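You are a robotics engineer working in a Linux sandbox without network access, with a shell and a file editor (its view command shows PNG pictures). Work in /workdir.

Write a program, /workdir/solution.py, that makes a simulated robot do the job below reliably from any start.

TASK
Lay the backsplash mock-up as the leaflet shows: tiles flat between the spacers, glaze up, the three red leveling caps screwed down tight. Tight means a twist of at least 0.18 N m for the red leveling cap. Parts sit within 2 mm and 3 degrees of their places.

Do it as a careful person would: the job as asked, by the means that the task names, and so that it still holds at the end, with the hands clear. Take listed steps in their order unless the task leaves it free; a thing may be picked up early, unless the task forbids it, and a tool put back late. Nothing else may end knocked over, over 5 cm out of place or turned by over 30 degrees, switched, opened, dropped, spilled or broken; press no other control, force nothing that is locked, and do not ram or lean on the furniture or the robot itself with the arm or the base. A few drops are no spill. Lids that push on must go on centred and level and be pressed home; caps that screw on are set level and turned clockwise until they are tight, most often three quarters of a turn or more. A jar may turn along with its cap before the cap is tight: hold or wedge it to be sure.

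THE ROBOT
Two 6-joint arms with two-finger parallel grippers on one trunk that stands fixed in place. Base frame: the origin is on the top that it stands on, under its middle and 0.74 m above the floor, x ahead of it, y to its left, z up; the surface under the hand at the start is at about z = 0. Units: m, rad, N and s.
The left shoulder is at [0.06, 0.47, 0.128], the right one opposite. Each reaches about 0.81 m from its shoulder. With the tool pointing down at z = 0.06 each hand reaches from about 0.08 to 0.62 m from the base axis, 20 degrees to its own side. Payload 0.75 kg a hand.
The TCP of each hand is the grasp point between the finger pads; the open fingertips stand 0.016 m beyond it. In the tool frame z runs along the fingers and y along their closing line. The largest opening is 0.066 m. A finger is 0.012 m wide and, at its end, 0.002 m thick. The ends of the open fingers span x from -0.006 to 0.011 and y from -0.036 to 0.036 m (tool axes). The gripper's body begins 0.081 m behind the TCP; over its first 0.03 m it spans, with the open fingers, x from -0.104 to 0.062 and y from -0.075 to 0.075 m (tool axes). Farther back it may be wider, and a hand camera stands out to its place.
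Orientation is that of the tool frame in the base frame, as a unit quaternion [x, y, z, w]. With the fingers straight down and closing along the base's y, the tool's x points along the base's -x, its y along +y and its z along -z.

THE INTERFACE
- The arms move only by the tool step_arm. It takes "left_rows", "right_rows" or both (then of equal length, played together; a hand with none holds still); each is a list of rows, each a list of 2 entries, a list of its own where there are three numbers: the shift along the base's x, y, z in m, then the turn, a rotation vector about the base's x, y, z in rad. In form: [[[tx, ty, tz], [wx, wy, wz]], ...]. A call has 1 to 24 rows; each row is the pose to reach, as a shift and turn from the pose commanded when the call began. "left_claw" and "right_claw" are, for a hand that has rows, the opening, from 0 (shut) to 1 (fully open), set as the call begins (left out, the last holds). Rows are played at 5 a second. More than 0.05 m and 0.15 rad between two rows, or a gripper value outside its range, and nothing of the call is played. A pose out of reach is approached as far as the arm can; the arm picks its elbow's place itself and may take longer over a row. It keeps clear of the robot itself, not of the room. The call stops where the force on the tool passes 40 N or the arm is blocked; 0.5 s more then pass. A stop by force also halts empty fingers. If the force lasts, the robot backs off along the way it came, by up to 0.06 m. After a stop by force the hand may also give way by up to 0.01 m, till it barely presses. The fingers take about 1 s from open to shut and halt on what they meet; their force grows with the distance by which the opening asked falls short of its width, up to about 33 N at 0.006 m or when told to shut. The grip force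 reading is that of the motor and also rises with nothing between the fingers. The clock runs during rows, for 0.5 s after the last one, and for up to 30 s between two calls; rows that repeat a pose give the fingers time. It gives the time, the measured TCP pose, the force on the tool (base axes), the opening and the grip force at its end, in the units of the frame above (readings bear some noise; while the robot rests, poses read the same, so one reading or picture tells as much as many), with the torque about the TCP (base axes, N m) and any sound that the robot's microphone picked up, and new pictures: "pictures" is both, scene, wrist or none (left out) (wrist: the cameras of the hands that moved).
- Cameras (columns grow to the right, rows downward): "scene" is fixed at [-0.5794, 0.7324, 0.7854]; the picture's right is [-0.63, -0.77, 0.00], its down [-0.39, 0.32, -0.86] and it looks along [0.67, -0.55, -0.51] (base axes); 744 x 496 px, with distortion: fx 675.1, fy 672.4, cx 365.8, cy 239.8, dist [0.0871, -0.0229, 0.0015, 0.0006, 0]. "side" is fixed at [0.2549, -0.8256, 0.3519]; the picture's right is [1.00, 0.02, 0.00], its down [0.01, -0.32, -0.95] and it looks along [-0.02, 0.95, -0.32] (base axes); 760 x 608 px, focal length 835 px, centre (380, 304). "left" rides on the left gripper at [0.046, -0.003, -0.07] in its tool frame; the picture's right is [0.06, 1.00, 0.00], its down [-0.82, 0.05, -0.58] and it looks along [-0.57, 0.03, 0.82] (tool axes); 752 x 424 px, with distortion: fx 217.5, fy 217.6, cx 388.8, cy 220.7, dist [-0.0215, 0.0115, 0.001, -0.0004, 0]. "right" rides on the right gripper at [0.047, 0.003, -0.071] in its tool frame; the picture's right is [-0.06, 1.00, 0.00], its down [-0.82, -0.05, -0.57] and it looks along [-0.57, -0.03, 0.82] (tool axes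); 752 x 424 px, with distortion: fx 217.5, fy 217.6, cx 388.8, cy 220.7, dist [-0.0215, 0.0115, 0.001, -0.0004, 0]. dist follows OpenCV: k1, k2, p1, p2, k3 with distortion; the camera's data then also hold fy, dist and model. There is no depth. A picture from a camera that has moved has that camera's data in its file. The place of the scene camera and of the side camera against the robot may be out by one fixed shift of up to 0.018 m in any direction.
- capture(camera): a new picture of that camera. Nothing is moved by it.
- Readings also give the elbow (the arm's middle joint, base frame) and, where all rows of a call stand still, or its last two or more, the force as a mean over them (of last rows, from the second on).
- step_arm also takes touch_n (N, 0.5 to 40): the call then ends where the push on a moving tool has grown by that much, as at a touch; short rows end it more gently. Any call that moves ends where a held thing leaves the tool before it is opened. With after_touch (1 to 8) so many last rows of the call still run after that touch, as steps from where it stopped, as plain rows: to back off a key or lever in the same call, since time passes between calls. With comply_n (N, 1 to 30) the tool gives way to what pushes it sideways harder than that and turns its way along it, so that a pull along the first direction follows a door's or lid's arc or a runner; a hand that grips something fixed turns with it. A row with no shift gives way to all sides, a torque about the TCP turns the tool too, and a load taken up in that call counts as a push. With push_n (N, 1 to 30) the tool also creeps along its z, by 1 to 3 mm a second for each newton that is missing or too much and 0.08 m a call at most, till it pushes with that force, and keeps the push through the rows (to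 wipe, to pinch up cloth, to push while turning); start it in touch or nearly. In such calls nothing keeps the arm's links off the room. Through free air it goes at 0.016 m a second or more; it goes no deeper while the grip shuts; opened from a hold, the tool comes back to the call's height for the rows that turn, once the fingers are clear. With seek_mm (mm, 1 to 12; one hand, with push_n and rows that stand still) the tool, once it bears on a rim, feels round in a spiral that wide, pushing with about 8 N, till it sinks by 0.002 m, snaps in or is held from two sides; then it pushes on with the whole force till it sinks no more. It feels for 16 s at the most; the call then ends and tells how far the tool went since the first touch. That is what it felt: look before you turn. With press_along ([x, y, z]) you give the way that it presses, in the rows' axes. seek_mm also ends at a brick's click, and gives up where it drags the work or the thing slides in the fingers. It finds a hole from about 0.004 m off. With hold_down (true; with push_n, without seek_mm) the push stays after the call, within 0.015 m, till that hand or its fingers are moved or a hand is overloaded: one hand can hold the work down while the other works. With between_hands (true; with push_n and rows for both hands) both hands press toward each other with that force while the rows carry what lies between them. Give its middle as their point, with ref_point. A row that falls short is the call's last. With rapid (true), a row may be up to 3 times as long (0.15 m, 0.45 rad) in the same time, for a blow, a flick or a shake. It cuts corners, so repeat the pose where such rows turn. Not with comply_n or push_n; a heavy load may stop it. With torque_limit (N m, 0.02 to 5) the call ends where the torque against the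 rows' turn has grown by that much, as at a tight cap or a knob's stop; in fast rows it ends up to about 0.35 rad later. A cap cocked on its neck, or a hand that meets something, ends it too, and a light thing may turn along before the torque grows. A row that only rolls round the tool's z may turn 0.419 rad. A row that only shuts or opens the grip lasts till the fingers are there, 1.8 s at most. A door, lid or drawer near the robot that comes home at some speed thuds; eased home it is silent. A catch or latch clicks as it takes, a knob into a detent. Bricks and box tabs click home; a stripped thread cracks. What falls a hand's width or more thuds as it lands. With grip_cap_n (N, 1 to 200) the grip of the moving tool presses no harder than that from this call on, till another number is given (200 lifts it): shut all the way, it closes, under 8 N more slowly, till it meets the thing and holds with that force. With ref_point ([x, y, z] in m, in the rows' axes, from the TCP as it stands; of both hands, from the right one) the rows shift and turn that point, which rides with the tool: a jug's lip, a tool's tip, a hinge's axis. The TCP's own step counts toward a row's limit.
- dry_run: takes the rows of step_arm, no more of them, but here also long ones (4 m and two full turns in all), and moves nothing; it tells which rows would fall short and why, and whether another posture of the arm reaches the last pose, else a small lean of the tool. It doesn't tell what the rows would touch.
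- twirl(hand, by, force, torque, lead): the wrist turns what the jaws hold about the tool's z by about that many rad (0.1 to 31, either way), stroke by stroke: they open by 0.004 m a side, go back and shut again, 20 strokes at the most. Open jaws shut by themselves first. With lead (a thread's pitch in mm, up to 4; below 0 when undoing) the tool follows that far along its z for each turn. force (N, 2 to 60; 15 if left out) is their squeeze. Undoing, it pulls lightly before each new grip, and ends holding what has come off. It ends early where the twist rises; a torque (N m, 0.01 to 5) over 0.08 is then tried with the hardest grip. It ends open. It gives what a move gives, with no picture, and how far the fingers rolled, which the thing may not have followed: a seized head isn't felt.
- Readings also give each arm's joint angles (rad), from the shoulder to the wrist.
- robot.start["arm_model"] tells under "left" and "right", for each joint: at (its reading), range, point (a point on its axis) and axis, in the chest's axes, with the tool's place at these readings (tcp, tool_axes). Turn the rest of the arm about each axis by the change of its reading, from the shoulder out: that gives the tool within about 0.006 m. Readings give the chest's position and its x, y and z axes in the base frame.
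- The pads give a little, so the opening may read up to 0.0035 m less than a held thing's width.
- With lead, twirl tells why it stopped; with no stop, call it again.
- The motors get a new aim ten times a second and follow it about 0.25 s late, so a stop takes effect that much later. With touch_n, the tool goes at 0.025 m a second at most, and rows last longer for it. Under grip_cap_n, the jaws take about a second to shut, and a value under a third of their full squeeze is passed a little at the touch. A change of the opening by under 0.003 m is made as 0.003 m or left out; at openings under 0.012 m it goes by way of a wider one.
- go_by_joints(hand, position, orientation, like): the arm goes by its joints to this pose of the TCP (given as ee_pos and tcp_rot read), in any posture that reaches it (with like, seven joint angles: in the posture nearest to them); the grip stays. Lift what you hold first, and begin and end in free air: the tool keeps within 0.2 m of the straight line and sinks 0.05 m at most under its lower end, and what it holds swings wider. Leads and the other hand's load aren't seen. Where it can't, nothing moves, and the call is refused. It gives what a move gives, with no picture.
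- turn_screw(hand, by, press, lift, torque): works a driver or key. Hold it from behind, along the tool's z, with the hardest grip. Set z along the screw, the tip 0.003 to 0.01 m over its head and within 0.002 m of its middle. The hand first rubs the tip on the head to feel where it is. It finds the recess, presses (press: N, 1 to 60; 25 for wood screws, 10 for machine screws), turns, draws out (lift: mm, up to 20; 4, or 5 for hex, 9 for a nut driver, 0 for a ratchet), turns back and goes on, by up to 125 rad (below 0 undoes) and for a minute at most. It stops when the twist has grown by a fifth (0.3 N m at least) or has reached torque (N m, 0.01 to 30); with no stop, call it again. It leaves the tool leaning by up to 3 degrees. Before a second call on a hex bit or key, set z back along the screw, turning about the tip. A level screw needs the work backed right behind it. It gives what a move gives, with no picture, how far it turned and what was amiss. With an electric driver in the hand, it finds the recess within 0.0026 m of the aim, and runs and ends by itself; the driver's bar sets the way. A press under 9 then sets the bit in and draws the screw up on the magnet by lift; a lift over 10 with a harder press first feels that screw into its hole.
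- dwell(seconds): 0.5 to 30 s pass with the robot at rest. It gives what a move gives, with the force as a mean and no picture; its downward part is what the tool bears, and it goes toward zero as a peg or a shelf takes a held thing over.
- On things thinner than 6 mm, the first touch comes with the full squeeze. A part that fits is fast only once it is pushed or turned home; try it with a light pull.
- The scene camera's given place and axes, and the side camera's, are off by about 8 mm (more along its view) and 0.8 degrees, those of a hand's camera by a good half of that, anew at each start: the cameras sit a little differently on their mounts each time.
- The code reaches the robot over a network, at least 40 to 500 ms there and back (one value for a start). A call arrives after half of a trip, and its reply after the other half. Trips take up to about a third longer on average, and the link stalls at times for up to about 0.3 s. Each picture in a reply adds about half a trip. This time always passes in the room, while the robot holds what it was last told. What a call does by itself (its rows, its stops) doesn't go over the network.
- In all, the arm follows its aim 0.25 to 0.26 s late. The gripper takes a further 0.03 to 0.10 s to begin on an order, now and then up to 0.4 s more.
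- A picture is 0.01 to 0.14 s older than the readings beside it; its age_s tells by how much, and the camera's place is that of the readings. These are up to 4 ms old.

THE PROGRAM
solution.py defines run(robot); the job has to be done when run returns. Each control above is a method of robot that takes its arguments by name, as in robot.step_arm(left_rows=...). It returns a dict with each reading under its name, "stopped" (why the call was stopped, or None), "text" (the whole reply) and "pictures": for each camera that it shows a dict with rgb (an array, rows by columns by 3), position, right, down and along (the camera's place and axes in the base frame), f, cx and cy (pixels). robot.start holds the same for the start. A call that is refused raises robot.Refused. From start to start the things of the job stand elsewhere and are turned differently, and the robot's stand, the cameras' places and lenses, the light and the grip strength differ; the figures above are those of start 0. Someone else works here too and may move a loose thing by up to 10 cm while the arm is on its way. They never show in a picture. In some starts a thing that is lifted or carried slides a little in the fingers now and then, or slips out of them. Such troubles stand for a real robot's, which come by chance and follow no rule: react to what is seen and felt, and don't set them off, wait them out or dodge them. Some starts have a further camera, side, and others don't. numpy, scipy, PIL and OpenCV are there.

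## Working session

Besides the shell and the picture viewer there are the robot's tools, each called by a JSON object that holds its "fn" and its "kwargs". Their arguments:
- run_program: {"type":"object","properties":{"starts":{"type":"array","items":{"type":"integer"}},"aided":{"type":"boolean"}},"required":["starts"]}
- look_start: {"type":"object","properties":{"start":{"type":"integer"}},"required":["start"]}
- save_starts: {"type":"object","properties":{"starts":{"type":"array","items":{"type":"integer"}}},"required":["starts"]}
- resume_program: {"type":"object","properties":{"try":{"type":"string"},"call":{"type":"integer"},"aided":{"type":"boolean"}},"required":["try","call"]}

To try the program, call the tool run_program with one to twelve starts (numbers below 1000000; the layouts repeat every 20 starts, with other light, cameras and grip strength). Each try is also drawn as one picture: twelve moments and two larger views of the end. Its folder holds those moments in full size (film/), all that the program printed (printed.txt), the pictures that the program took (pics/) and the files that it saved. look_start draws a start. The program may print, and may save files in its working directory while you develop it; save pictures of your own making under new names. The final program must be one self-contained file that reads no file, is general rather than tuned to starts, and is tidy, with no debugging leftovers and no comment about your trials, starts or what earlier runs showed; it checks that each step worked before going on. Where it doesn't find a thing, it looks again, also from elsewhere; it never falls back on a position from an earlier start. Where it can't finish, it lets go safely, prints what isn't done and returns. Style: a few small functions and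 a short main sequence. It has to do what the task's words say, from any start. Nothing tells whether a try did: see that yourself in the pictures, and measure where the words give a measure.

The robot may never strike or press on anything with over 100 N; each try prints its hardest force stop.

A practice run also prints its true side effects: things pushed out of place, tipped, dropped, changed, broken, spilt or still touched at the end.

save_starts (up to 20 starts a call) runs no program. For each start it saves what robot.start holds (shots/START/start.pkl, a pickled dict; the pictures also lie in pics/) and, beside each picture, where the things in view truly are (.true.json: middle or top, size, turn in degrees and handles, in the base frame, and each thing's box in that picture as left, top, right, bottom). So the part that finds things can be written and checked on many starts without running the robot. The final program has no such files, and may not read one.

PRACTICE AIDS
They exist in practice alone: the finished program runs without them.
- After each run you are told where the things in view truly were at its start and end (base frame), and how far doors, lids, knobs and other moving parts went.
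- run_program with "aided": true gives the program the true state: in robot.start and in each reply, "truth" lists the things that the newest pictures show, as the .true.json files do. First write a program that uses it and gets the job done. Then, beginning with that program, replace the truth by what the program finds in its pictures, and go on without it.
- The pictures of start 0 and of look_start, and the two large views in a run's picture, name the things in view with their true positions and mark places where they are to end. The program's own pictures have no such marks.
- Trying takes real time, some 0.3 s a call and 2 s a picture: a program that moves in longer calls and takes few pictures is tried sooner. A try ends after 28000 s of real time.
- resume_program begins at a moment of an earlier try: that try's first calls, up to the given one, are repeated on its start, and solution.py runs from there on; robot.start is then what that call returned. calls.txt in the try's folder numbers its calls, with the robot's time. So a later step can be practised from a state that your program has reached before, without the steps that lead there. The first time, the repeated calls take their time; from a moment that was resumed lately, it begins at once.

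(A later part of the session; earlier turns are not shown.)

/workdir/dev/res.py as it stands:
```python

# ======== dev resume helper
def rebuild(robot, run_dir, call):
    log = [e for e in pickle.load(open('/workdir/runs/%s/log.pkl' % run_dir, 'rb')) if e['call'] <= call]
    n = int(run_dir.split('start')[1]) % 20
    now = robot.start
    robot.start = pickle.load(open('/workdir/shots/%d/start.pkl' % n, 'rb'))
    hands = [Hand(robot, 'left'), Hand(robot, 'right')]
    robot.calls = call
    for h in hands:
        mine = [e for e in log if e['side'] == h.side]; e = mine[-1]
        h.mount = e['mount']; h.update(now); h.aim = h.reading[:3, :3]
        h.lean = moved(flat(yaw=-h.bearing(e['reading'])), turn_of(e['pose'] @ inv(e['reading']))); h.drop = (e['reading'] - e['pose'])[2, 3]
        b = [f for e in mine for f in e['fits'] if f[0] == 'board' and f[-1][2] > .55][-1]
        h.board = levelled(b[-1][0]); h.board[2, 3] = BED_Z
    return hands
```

```bash
cd /workdir && ls && cat build.sh && wc -l dev/p1.py dev/p2.py dev/p3.py dev/dbg.py dev/res.py && cat dev/p1.py
```

```text
build.sh
dev
pics
runs
shots
solution.py
start0
tab.py
tab.txt
cd /workdir; cat dev/p1.py dev/p2.py dev/p3.py dev/dbg.py dev/res.py $1 > solution.py; cp solution.py /tmp/sol.py; (cd /tmp; python -c "import sol")
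  377 dev/p1.py
  229 dev/p2.py
  564 dev/p3.py
   80 dev/dbg.py
   16 dev/res.py
 1266 total
"""Lay the backsplash mock-up: seven tiles between the spacers, then three leveling caps.

Lengths are in mm and angles in rad. Poses are 4 x 4 matrices. The board's frame lies on the
bed in the middle of the tile field, x along the rows and y away from the label. A tile's
frame lies in the middle of its glaze, a cap's in the middle of its top.
"""
import contextlib
import itertools
from collections import namedtuple

import cv2
import numpy as np
from numpy.linalg import inv, norm
from scipy.spatial.transform import Rotation

DEG = np.pi / 180
BRIGHT = np.array([1, 1, 1]) / 3
COOL = np.array([-0.8, -0.8, 1.6])
BLUE = np.array([0, 0.3, 0.7])
GREEN = np.array([-1.0, 1.0, 0])
RED = np.array([1.0, -0.6, -0.4])

Kind = namedtuple("Kind", "name length width height colour")
WHITE = Kind("white tile", 99, 48, 10, BLUE)
ACCENT = Kind("green accent tile", 99, 48, 10, GREEN)
HALF = Kind("green half tile", 48, 48, 10, GREEN)
CAP = Kind("leveling cap", 37, 37, 33, RED)

BED_Z = 30.0
RIM = 5.0
TIP = 16.0
STRAP_TOP = 34.0
STRAPS = [(0, 25.5), (-51, -25.5), (51, -25.5)]
# Spacers and trim as middle x, middle y, half length in x, half length in y.
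SPACERS = ([(x, y, 10.8, 1) for x in (-84.2, -25.1, 25.1, 84.2) for y in (-25.5, 25.5)]
           + [(x, y, 1, 13.8) for x, y in ((0, 51), (0, -51), (51, 0), (-51, 0))])
TRIM = [(0, 77.3, 101.3, 1.75), (0, -77.3, 101.3, 1.75), (103, 0, 1.75, 75.6), (-103, 0, 1.75, 75.6)]
OUTLINE = (0, -4.75, 140, 110)
LABEL = (0, -99.2, 75.3, 8.05)


# ---------------------------------------------------------------- poses

def pose(turn=(0, 0, 0), shift=(0, 0, 0)):
    matrix = np.eye(4)
    matrix[:3, :3] = cv2.Rodrigues(np.array(turn, float))[0]
    matrix[:3, 3] = shift
    return matrix


def flat(x=0, y=0, z=0, yaw=0):
    return pose((0, 0, yaw), (x, y, z))


def moved(frame, points):
    return np.asarray(points, float) @ frame[:3, :3].T + frame[:3, 3]


def turn_of(frame):
    return Rotation.from_matrix(frame[:3, :3]).as_rotvec()


def yaw_of(frame):
    return np.arctan2(frame[1, 0], frame[0, 0])


def tilt_of(frame):
    return np.arccos(min(1.0, abs(frame[2, 2])))


def wrap(angle, period=2 * np.pi):
    return (angle + period / 2) % period - period / 2


# ---------------------------------------------------------------- pictures

class View:
    """A hand camera's picture, with the camera's pose and a mask of what the fingers leave free."""

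    def __init__(self, picture, camera=np.eye(4)):
        self.rgb = cv2.GaussianBlur(picture["rgb"].astype(np.float32), (0, 0), 0.6)
        self.focal = np.array([picture["f"], picture.get("fy", picture["f"])])
        self.centre = np.array([picture["cx"], picture["cy"]])
        self.dist = picture.get("dist", np.zeros(5))
        self.camera = camera
        self.free = np.pad(np.ones(np.array(self.rgb.shape[:2]) - 6, np.float32), 3)

    def eye(self, frame):
        """The camera's place in a frame."""
        return moved(inv(frame), self.camera[:3, 3])

    def pixels(self, points):
        """Pixels of points in the camera's frame."""
        xy = np.clip(points[..., :2] / np.maximum(points[..., 2:], 1), -3, 3)
        x, y, r = xy[..., 0], xy[..., 1], (xy ** 2).sum(-1)
        k1, k2, p1, p2, k3 = self.dist
        gain = 1 + r * (k1 + r * (k2 + r * k3))
        bent = np.stack([x * gain + 2 * p1 * x * y + p2 * (r + 2 * x * x),
                         y * gain + 2 * p2 * x * y + p1 * (r + 2 * y * y)], -1)
        return bent * self.focal + self.centre

    def project(self, frame, points):
        """Pixels of points that are given in a frame, or in each of several."""
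        frame = inv(self.camera) @ frame
        return self.pixels(points @ frame[..., :3, :3].swapaxes(-1, -2) + frame[..., None, :3, 3])

    def sample(self, pixels):
        """Colours at a grid of pixels, and whether they are in free view."""
        grid = pixels.astype(np.float32)
        return (cv2.remap(self.rgb, grid, None, cv2.INTER_CUBIC, borderMode=cv2.BORDER_REPLICATE),
                cv2.remap(self.free, grid, None, cv2.INTER_NEAREST))

    def plan(self, frame, half, step):
        """The picture as laid on the x-y plane of a frame, out to +-half."""
        x, y = np.meshgrid(np.arange(-half, half + 1, step), np.arange(-half, half + 1, step))
        return self.sample(self.project(frame, np.stack([x, y, 0 * x], -1)))

    def hide_fingers(self, mount, opening):
        rows, columns = self.free.shape
        for side in (-1, 1):
            corners = np.array([(-18, 3, -26), (-2, -1.2, 16.5), (9.5, -1.2, 16.5), (9.5, 3, 16.5), (17, 17.5, -16)])
            rim = self.pixels(moved(inv(mount), (corners + (0, opening / 2, 0)) * (1, side, 1)))
            edge = columns * (side > 0)
            around = [(edge, rim[-1, 1] - 14), (edge, rows), (rim[0, 0], rows)]
            cv2.fillPoly(self.free, [np.vstack([rim, around]).astype(np.int32)], 0)


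# ---------------------------------------------------------------- edge models
# An edge model has a row for each point: place, tangent, outward way, the colour that is
# stronger inside the edge than outside it, and how much any other change of colour counts.

def line(start, end, outward, colour, spacing=2.5, lenience=0):
    start, end = np.array(start, float), np.array(end, float)
    length = norm(end - start)
    share = np.linspace(0.08, 0.92, max(2, int(length / spacing)))[:, None]
    rest = np.r_[(end - start) / length, outward, colour, lenience]
    return np.c_[start + share * (end - start), np.tile(rest, (len(share), 1))]


def sides(box, z, eye):
    """For each side of a level rectangle: its ends, its outward way, and whether it faces the eye."""
    x, y, a, b = box
    for nx, ny in ((1, 0), (-1, 0), (0, 1), (0, -1)):
        middle, half = np.array([x + nx * a, y + ny * b, z]), np.array([abs(ny) * a, abs(nx) * b, 0])
        yield middle - half, middle + half, (nx, ny, 0), (eye - middle) @ (nx, ny, 0) > 0


def placed(frame, edges):
    turn = frame[:3, :3].T
    return np.c_[moved(frame, edges[:, :3]), edges[:, 3:6] @ turn, edges[:, 6:9] @ turn, edges[:, 9:]]


def unhidden(edges, eye, things):
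    """The edge points that none of the things, given as (kind, frame), hides from the eye."""
    for kind, frame in things:
        half = np.array([kind.length, kind.width, kind.height]) / 2
        inside = inv(frame @ flat(z=-half[2]))
        start = moved(inside, eye)
        way = moved(inside, edges[:, :3]) - start + 1e-9
        bounds = (np.array([-half - 1, half + (1, 1, -0.5)])[:, None] - start) / way
        enter, leave = bounds.min(0).max(1), bounds.max(0).min(1)
        edges = edges[(enter > leave) | (enter > 1)]
    return edges


def finger_edges(opening):
    edges = []
    for side in (-1, 1):
        def at(x, y, z):
            return x, side * (opening / 2 + y), z
        edges += [line(at(0, -0.2, TIP), at(7.5, -0.2, TIP), (0, -side, 0), -BRIGHT, 0.7),
                  line(at(-1.04, -0.2, TIP), at(-16.83, 4.25, -26), (0, -side, 0), -BRIGHT, 1.7),
                  line(at(8.45, 2.41, TIP), at(15.11, 17.57, -18), (1, 0, 0), -BRIGHT, 1.5)]
    return np.vstack(edges)


def tile_edges(kind, eye, lifted, lenient):
    """The edges of a tile's glaze. A lifted tile also shows its lower edges."""
    glossy = kind.colour is GREEN
    inset = 0.15 if glossy else 0.25
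    edges = []
    for start, end, outward, facing in sides((0, 0, kind.length / 2 - inset, kind.width / 2 - inset), -0.3, eye):
        lenience = (lenient or glossy and not facing) / 2
        edges.append(line(start, end, outward, kind.colour + (glossy and facing) * BRIGHT / 2, 1.5, lenience))
        if lifted and (eye - start) @ outward > 12:
            edges.append(line(start - (0, 0, 9.4), end - (0, 0, 9.4), outward, kind.colour, 1.5, lenience))
    return np.vstack(edges)


def cap_edges(eye):
    angle = np.arange(0, 360, 6) * DEG
    outward = np.c_[np.cos(angle), np.sin(angle), 0 * angle]
    tangent = np.c_[-np.sin(angle), np.cos(angle), 0 * angle]
    hole = np.c_[outward * 5, tangent, outward, np.tile((-1, 0, 0, 0), (len(angle), 1))]
    rim = outward * 19.05
    rim[:, 2] = np.where(((eye - rim) * outward).sum(1) > 0, -33, -28)
    on_top = rim + (eye - rim) * np.linspace(0, 1, 12)[:, None, None] * (-rim[:, 2:] / (eye[2] - rim[:, 2:]))
    seen = norm(on_top[..., :2], axis=-1).min(0) > 15.5
    return np.vstack([hole[::2], np.c_[rim, tangent, outward, np.tile((*RED, 0), (len(angle), 1))][seen]])


def part_edges(kind, eye, lifted=False, lenient=False):
    return cap_edges(eye) if kind is CAP else tile_edges(kind, eye, lifted, lenient)


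def board_edges(eye, fine=True):
    edges = [line(a, b, out, COOL, 3) for a, b, out, _ in sides(OUTLINE, 0, eye)]
    edges += [line(a, b, out, -COOL, 3) for a, b, out, _ in sides(LABEL, 0, eye)]
    for box in (SPACERS + TRIM) * fine:
        edges += [line(a, b, out, BRIGHT, 2 if box in SPACERS else 3)
                  for a, b, out, facing in sides(box, RIM + 0.3, eye) if not facing and norm(b - a) > 10]
    return np.vstack(edges)


# ---------------------------------------------------------------- fitting

def measure(view, edges, frame, reach):
    """Look across each edge point for the edge: its pixel, normal and strength, and whether it is in view."""
    here = view.project(frame, edges[:, :3])
    tangent = view.project(frame, edges[:, :3] + 0.1 * edges[:, 3:6]) - here
    normal = tangent[:, ::-1] * (1, -1) / (norm(tangent, axis=1, keepdims=True) + 1e-12)
    normal *= np.sign(((view.project(frame, edges[:, :3] + 0.1 * edges[:, 6:9]) - here) * normal).sum(1))[:, None]
    steps = np.arange(-reach - 1, reach + 1.1, 0.5)
    colours, free = view.sample(here[:, None] + steps[:, None] * normal[:, None])
    change = (colours[:, :-2] - colours[:, 2:]) * free[:, 1:-1, None]
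    slope = np.einsum("nsc,nc->ns", change, edges[:, 9:12]).clip(0) + (reach <= 2) * edges[:, 12:] * norm(change, axis=2)
    before, middle, after, steps = slope[:, :-2], slope[:, 1:-1], slope[:, 2:], steps[2:-2]
    peaks = np.where((middle >= before) & (middle > after), middle, 0)
    best = np.arange(len(edges)), (peaks * np.exp(-0.7 * (steps / reach) ** 2)).argmax(1)
    bend = np.minimum(before[best] - 2 * middle[best] + after[best], -1e-6)
    offset = steps[best[1]] + np.clip(0.25 * (before[best] - after[best]) / bend, -0.5, 0.5)
    return here + offset[:, None] * normal, normal, peaks[best], free[:, len(steps) // 2 + 2] > 0


Fit = namedtuple("Fit", "frame hits share")


def fit(shots, start, doubt, reaches, prior=None):
    """Fit a frame to (view, edges) pairs; doubt holds it near the prior."""
    frame, prior = start, start if prior is None else prior
    nudges = np.array([np.eye(4)] + [pose(d[:3], d[3:]) for d in np.diag([1e-5] * 3 + [1e-3] * 3)])
    for reach in reaches:
        found = [measure(view, edges, frame, reach) for view, edges in shots]
        target, normal, strength, free = map(np.concatenate, zip(*found))
        trust = np.clip((strength - 3) / 6, 0, 1) * free
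        for _ in range(4):
            pixels = np.hstack([view.project(frame @ nudges, edges[:, :3]) for view, edges in shots])
            misses = ((pixels - target) * normal).sum(-1)
            slopes = (misses[1:] - misses[0]).T / ([1e-5] * 3 + [1e-3] * 3)
            weight = trust / (1 + (misses[0] / (reach / 4)) ** 2) / (reach / 2) ** 2
            off = inv(prior) @ frame
            step = np.linalg.solve(slopes.T * weight @ slopes + np.diag(np.power(doubt, -2.0)),
                                   -slopes.T @ (weight * misses[0]) - np.r_[turn_of(off), off[:3, 3]] / np.square(doubt))
            frame = frame @ pose(step[:3], step[3:])
    hits = (trust * (abs(misses[0]) < 0.8)).sum()
    return Fit(frame, hits, hits / max(1, free.sum()))


def best_of(fits):
    return max(fits, key=lambda result: result.hits)


def spread(tilt, yaw, across, height):
    return np.array([tilt * DEG, tilt * DEG, yaw * DEG, across, across, height], float)


def likely_shifts(view, edges, frame, shifts, count):
    """Those of the shifts of a frame that lay its edges best on the picture's."""
    normal = measure(view, edges, frame, 1)[1]
    pixels = view.project(frame, edges[:, :3] + shifts[:, None])
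    (inner, free), (outer, _) = view.sample(pixels - 2 * normal), view.sample(pixels + 2 * normal)
    score = (np.clip(np.einsum("knc,nc->kn", inner - outer, edges[:, 9:12]), -20, 40) * free).sum(1)
    return [frame @ pose(shift=shift) for shift in shifts[np.argsort(-score)[:count]]]


def grid(*axes):
    return np.array(list(itertools.product(*axes)), float)


def fit_mount(shots, nominal):
    """The camera's true pose on the hand, from the fingers' outlines in (view, opening) pairs."""
    shots = [(view, finger_edges(opening)) for view, opening in shots]
    steps = np.arange(-16, 17, 2)
    starts = likely_shifts(*shots[0], inv(nominal), grid(steps, steps, steps), 6)
    fits = [fit(shots, start, spread(0.6, 0.6, 8, 8), (5, 3, 2, 1.5, 1.5), inv(nominal)) for start in starts]
    return best_of(fits)._replace(frame=inv(best_of(fits).frame))


def fit_board(view, guess, laid, others, doubt):
    """The board's pose near a guess. Laid parts are given in its frame, others in the base's."""
    eye = view.eye(guess)
    others = [(kind, inv(guess) @ frame) for kind, frame in others]
    edges = [unhidden(board_edges(eye), eye, laid + others)]
    for kind, frame in laid:
        outline = placed(frame, part_edges(kind, view.eye(guess @ frame)))[::3]
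        edges.append(unhidden(outline, eye, others + [part for part in laid if part[0] is CAP and kind is not CAP]))
    shots = [(view, np.vstack(edges))]
    coarse = [(view, unhidden(board_edges(eye, False), eye, laid + others))]
    steps = np.linspace(-2, 2, 17) * doubt[3]
    starts = [guess, fit(coarse, guess, doubt, (16, 12, 8, 5, 3)).frame]
    starts += likely_shifts(*shots[0], guess, grid(steps, steps, (-doubt[5], 0, doubt[5])), 2)
    return best_of(fit(shots, start, doubt, (6, 4, 3, 2, 1.5), guess) for start in starts)


def fit_part(views, kind, guess, doubt, lifted=False, lenient=False):
    """A tile's or a cap's pose near a guess; lenient, where anything may lie behind or beside it."""
    shots = [(view, part_edges(kind, view.eye(guess), lifted, lenient)) for view in views]
    steps = np.linspace(-2, 2, 11)
    shifts = grid(steps * doubt[3], steps * doubt[4], steps[1::2] * doubt[5])
    starts = [guess] + [start for shot in shots for start in likely_shifts(*shot, guess, shifts, 2)]
    near = fit(shots, guess, doubt, (2, 2, 2, 1.5))
    far = best_of(fit(shots, start, doubt, (6, 4, 3, 2, 1.5), guess) for start in starts)
    return far if far.hits > near.hits * (1.12 if lifted else 1) else near


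# ---------------------------------------------------------------- searching

def search_board(view, around):
    """A rough pose of the board: a grey rectangle with a yellow label, on warm wood."""
    half, step = 320, 4
    colours, free = view.plan(flat(*around, BED_Z), half, step)
    warmth = np.log((colours[..., :2].clip(0).mean(-1) + 10) / (colours[..., 2].clip(0) + 10))
    level = np.percentile(warmth[free > 0], (10, 75)).mean()
    grey = (np.clip((level - warmth) / 0.08, -1, 1) * free).astype(np.float32)
    x, y = np.meshgrid(*[np.arange(-200, 201, step)] * 2)
    best = (-np.inf,)
    for yaw in np.arange(0, 360, 3) * DEG:
        along, across = x * np.cos(yaw) + y * np.sin(yaw), y * np.cos(yaw) - x * np.sin(yaw)

        def within(box, margin=0):
            return 1.0 * (abs(along - box[0]) < box[2] + margin) * (abs(across - box[1]) < box[3] + margin)
        pattern = 2 * within(OUTLINE) - within(OUTLINE, 14) - 0.7 * within(OUTLINE, -30) - 2 * within(LABEL)
        _, score, _, (column, row) = cv2.minMaxLoc(cv2.filter2D(grey, -1, pattern, borderType=cv2.BORDER_CONSTANT))
        best = max(best, (score, column * step - half, row * step - half, yaw))
    return flat(around[0] + best[1], around[1] + best[2], BED_Z, best[3])


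def search_tiles(view, kind, around, z, half=220):
    """Rough poses of rectangles of a tile's size and colour that stand out on all four sides."""
    step, found = 2, []
    a, b = kind.length // 2 // step, kind.width // 2 // step
    for yaw in np.arange(0, 90 if kind is HALF else 180, 5) * DEG:
        frame = flat(*around, z, yaw)
        colours, free = view.plan(frame, half, step)
        tone = (colours @ kind.colour).astype(np.float32)
        contrast = []
        for axis, reach, length in ((1, a, b), (0, b, a)):
            window = (1, 2 * length - 5) if axis else (2 * length - 5, 1)
            seen = np.roll(free, 2, axis) * np.roll(free, -2, axis)
            rise = np.clip(np.roll(tone, -2, axis) - np.roll(tone, 2, axis), -50, 50) * seen
            rise = cv2.blur(rise, window) / np.maximum(cv2.blur(seen, window), 0.5)
            contrast += [np.roll(rise, reach, axis), -np.roll(rise, -reach, axis)]
        score = np.min(contrast, 0) + 0.3 * np.mean(contrast, 0)
        for row, column in zip(*np.nonzero((score == cv2.dilate(score, np.ones((15, 15)))) & (np.min(contrast, 0) > 8))):
            found.append((score[row, column], frame @ flat(column * step - half, row * step - half)))
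    return distinct([frame for _, frame in sorted(found, key=lambda item: -item[0])])


def search_caps(view, around, z, half=220):
    """Rough poses of caps: dark holes in red tops."""
    colours, free = view.plan(flat(*around, z), half, 1)
    red, rest = colours[..., 0], colours[..., 1:].mean(-1)
    ring = cv2.circle(np.zeros((23, 23), np.float32), (11, 11), 9, 1, 1)
    all_red = cv2.filter2D(((red > 1.45 * rest + 10) & (free > 0)).astype(np.float32), -1, ring / ring.sum())
    dark = 1 - cv2.blur(red, (5, 5)) / (cv2.filter2D(red, -1, ring / ring.sum()) + 1)
    score = (dark * (all_red > 0.9)).astype(np.float32)
    rows, columns = np.nonzero((score == cv2.dilate(score, np.ones((21, 21)))) & (score > 0.35))
    order = np.argsort(-score[rows, columns])
    return distinct([flat(around[0] + columns[i] - half, around[1] + rows[i] - half, z) for i in order])


def distinct(frames, apart=25):
    kept = []
    for frame in frames:
        if all(norm((frame - other)[:2, 3]) > apart for other in kept):
            kept.append(frame)
    return kept
```

```bash
cd /workdir && cat dev/p2.py
```

```text
# ---------------------------------------------------------------- the hands

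DOWN = np.diag([-1.0, 1, -1, 1])
WEIGHT = np.array([1, 1, 0.6, 70, 70, 80])
FINGERTIP = np.array([3.7, 0, TIP])
FULL_OPENING = 66.0
EASY_STRETCH, FULL_STRETCH = 575, 600


class Trouble(Exception):
    """A step that did not work."""


def above(frame, height):
    return flat(z=height) @ frame


def levelled(frame):
    return flat(*frame[:3, 3], yaw_of(frame))


def gap(target, frame):
    """Shift and turn, in the base's axes, from a frame to a target."""
    return np.r_[(target - frame)[:3, 3], turn_of(target @ inv(frame))]


def solve(matrix, vector):
    return np.linalg.lstsq(matrix, vector, rcond=None)[0]


def camera_of(picture):
    axes = Rotation.from_matrix(np.array([picture[axis] for axis in ("right", "down", "along")]).T)
    return pose(axes.as_rotvec(), np.array(picture["position"]) * 1000)


class Hand:
    """One arm: its readings, what its camera has shown of their errors, and its moves."""

    def __init__(self, robot, side):
        self.robot, self.side = robot, side
        self.update(robot.start)
        self.model = robot.start["arm_model"][side]
        self.shoulder = np.array(self.model["point"][0][:2]) * 1000
        self.lean, self.drop, self.lag = np.zeros(3), 0.0, np.zeros(6)
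        self.mount = self.nominal_mount = inv(self.reading) @ camera_of(robot.start["pictures"][side])
        self.aim = self.reading[:3, :3]
        self.board = self.load = None

    def update(self, state):
        self.state = state
        self.reading = pose(Rotation.from_quat(self.read("tcp_rot")).as_rotvec(), self.read("ee_pos") * 1000)

    def read(self, name):
        return np.array(self.state[f"{self.side}_{name}"])

    @property
    def opening(self):
        return float(self.read("opening")) * 1000

    @property
    def twist(self):
        """The torque with which the wrist turns clockwise, in N m."""
        return -self.read("moment") @ self.reading[:3, 2]

    @property
    def pose(self):
        """The reading, corrected for the lean and the height error seen so far."""
        frame = self.reading.copy()
        frame[:3, :3] = self.leaning(frame) @ frame[:3, :3]
        return above(frame, -self.drop)

    @property
    def slack(self):
        """How far friction holds each joint back from its command; at the shoulder it grows with the reach."""
        return np.array([2.5, 5 + norm(self.reading[:2, 3] - self.shoulder) / 50, 7, 2, 3, 2]) / 1000

    def leaning(self, frame):
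        return pose(moved(flat(yaw=self.bearing(frame)), self.lean))[:3, :3]

    def carried(self):
        return [(self.load.kind, self.pose @ self.load.hold)] if self.load else []

    def bearing(self, frame):
        return np.arctan2(*(frame[:2, 3] - self.shoulder)[::-1])

    def roll(self, frame):
        """The wrist's roll for a tool pose: 0 with the camera toward the shoulder."""
        return wrap(yaw_of(frame @ DOWN) - self.bearing(frame))

    def stretch(self, frame):
        """How far the wrist is from the shoulder at a tool pose."""
        wrist = frame[:3, 3] - 200 * self.leaning(frame).T @ frame[:3, 2]
        return norm(wrist - (*self.shoulder, 128 - self.drop))

    def leaned(self, frame):
        """A tool pose, leaned about the fingertips as far as the arm's length asks for."""
        tip, axis = moved(frame, FINGERTIP), moved(flat(yaw=self.bearing(frame)), (0, -DEG, 0))
        for _ in range(20):
            if self.stretch(frame) > EASY_STRETCH:
                frame = pose(axis, tip) @ pose(shift=-tip) @ frame
        return frame

    def jacobian(self):
        frame, columns = np.eye(4), []
        for axis, point, zero, angle in zip(*(self.model[key] for key in ("axis", "point", "at")), self.read("joint angles")):
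            if any(axis):
                point = np.array(point) * 1000
                columns.append((frame[:3, :3] @ axis, moved(frame, point)))
                frame = frame @ pose(np.multiply(axis, angle - zero), point) @ pose(shift=-point)
        tcp = moved(frame, np.array(self.model["tcp"]) * 1000)
        return np.array([np.r_[np.cross(axis, tcp - point), axis] for axis, point in columns]).T

    def play(self, rows, opening=None, **options):
        """Play rows of shift and turn, and keep track of how far friction holds each joint back."""
        rows, before, first = np.array(rows, float), self.reading, self.jacobian()
        orders = {f"{self.side}_rows": [[list(row[:3] / 1000), list(row[3:])] for row in rows]}
        if opening is not None:
            orders[f"{self.side}_claw"] = opening / FULL_OPENING
        self.update(self.robot.step_arm(**orders, **options))
        last, stopped = self.jacobian(), self.state["stopped"]
        if norm(rows[-1] * WEIGHT) > 45:
            for share, step in zip(np.linspace(0, 1, len(rows)), np.diff(rows, axis=0, prepend=0)):
                self.lag = np.clip(self.lag + solve(first + share * (last - first), step), -self.slack, self.slack)
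        else:
            missed = np.r_[rows[-1, :3] - gap(self.reading, before)[:3], gap(pose(rows[-1, 3:]) @ before, self.reading)[3:]]
            self.lag = np.clip(solve(last, first @ self.lag + missed), -self.slack, self.slack)
        self.aim = pose(rows[-1, 3:])[:3, :3] @ self.aim
        if stopped:
            self.note_new_aim()
        return stopped

    def note_new_aim(self):
        """The command has been set to the reading, and the shoulder and the elbow have sagged."""
        self.aim, self.lag = self.reading[:3, :3], self.slack * (0, 1, 1, 0, 0, 0)

    def travel(self, target, pace=40, **options):
        """Go straight to a pose, rolling the wrist the way that its range allows."""
        start = self.pose
        spin = self.roll(target) - self.roll(start) + wrap(self.bearing(target) - self.bearing(start))
        shift, tilt = (target - start)[:3, 3], turn_of(target @ inv(flat(yaw=spin) @ start))
        count = int(1.25 * max(norm(shift) / pace, (abs(spin) + norm(tilt)) / 0.145)) + 1
        share = np.linspace(0, 1, count + 1)
        share -= np.sin(2 * np.pi * share) / (8 * np.pi)
        turns = [pose(tilt * part) @ flat(yaw=spin * part) for part in share]
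        for first in range(0, count, 18):
            rows = [np.r_[shift * (share[i] - share[first]), turn_of(turns[i] @ turns[first].T)]
                    for i in range(first + 1, min(first + 18, count) + 1)]
            if self.play(rows, **options):
                raise Trouble(f"the {self.side} arm was stopped: {self.state['stopped']}")

    def nudge(self, step, pace=8):
        """Make a small step, taking up each joint's slack in the way that it has to turn."""
        jacobian = self.jacobian()
        joints = solve(jacobian, step)
        needed = abs(joints) * norm(jacobian * np.array([1, 1, 1, 50, 50, 50])[:, None], axis=0) > 0.4
        slack = jacobian @ ((np.sign(joints) * self.slack - self.lag) * needed)
        count = int(max(norm(step[:3]) / pace, norm(step[3:]) / 0.06)) + 1
        return self.play([slack + step * min(1, (i + 1) / count) for i in range(count + 1)])

    def settle(self, target, within=1.0, tries=6):
        """Nudge the tool till it is at a pose or is blocked; tells the miss that is left, in mm."""
        step = np.zeros(6)
        for attempt in range(tries + 1):
            last, step = step, gap(target, self.pose)
            error = step * WEIGHT
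            miss = max(norm(error[:2]), abs(error[2]), norm(error[3:]))
            blocked = attempt > (1 if step[2] < -2 else 3) and miss > within + 2 and step[:3] @ last[:3] > 0.7 * last[:3] @ last[:3]
            if miss < within * (1 + 0.1 * attempt) or attempt == tries or blocked or self.nudge(step):
                return miss

    def reach(self, target, within=2.0, pace=40):
        """Go to a pose in free air, or as near to it as the arm's length allows."""
        while self.stretch(target) > FULL_STRETCH - 5:
            target = flat(*moved(flat(yaw=self.bearing(target)), (-1, 0, 0))) @ target
        if norm(gap(target, self.pose) / (1, 1, 1, 0.005, 0.005, 0.005)) > 30:
            self.travel(target, pace)
        return self.settle(target, within)

    def rise(self, z):
        """Lift the tool straight up to a height, if it is lower."""
        if self.pose[2, 3] < z - 5:
            self.nudge(np.r_[0, 0, z - self.pose[2, 3], 0, 0, 0], pace=14)

    def renew_aim(self):
        """Command the pose that is read, so that the commanded axis of the tool is known exactly."""
        self.note_new_aim()
        self.update(self.robot.go_by_joints(hand=self.side, position=list(self.read("ee_pos")),
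                                            orientation=list(self.read("tcp_rot")), like=list(self.read("joint angles"))))

    def spin(self, angle, pace, lead=0, **options):
        """Roll the wrist alone, clockwise as seen from above, sinking by a thread's lead."""
        calls = int(abs(angle) / pace / 22) + 1
        parts = np.linspace(0, angle / calls, int(abs(angle) / calls / pace) + 2)[1:]
        return any(self.play([np.r_[0, 0, -lead * part / (2 * np.pi), self.aim[:, 2] * part] for part in parts], **options)
                   for _ in range(calls))

    def jaws(self, opening, **options):
        self.play(np.zeros((3, 6)), opening, **options)

    def look(self):
        self.play(np.zeros((1, 6)), pictures="wrist")
        view = View(self.state["pictures"][self.side], self.pose @ self.mount)
        view.hide_fingers(self.mount, self.opening)
        return view

    def calibrate(self):
        """Find how the camera sits on the hand, from the fingers at two openings."""
        shots = []
        for opening in (30, FULL_OPENING):
            self.play(np.zeros((5, 6)), opening, pictures="wrist")
            shots.insert(0, (View(self.state["pictures"][self.side]), self.opening))
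        result = fit_mount(shots, self.nominal_mount)
        if result.share > 0.8:
            self.mount = result.frame
        return result.share > 0.8

    def note_board(self, view, board):
        """Take over the board's pose, and correct the hand's lean and height, since the board lies level."""
        seen = inv(view.camera) @ board
        self.lean += moved(flat(yaw=-self.bearing(self.reading)), np.cross(board[:3, 2], (0, 0, 1)))
        self.drop += (self.pose @ self.mount @ seen)[2, 3] - BED_Z
        view.camera = self.pose @ self.mount
        self.board = levelled(view.camera @ seen)

    def park(self):
        self.rise(140)
        self.travel(flat(280, np.sign(self.shoulder[1]) * 295, 230) @ DOWN, 48)
```

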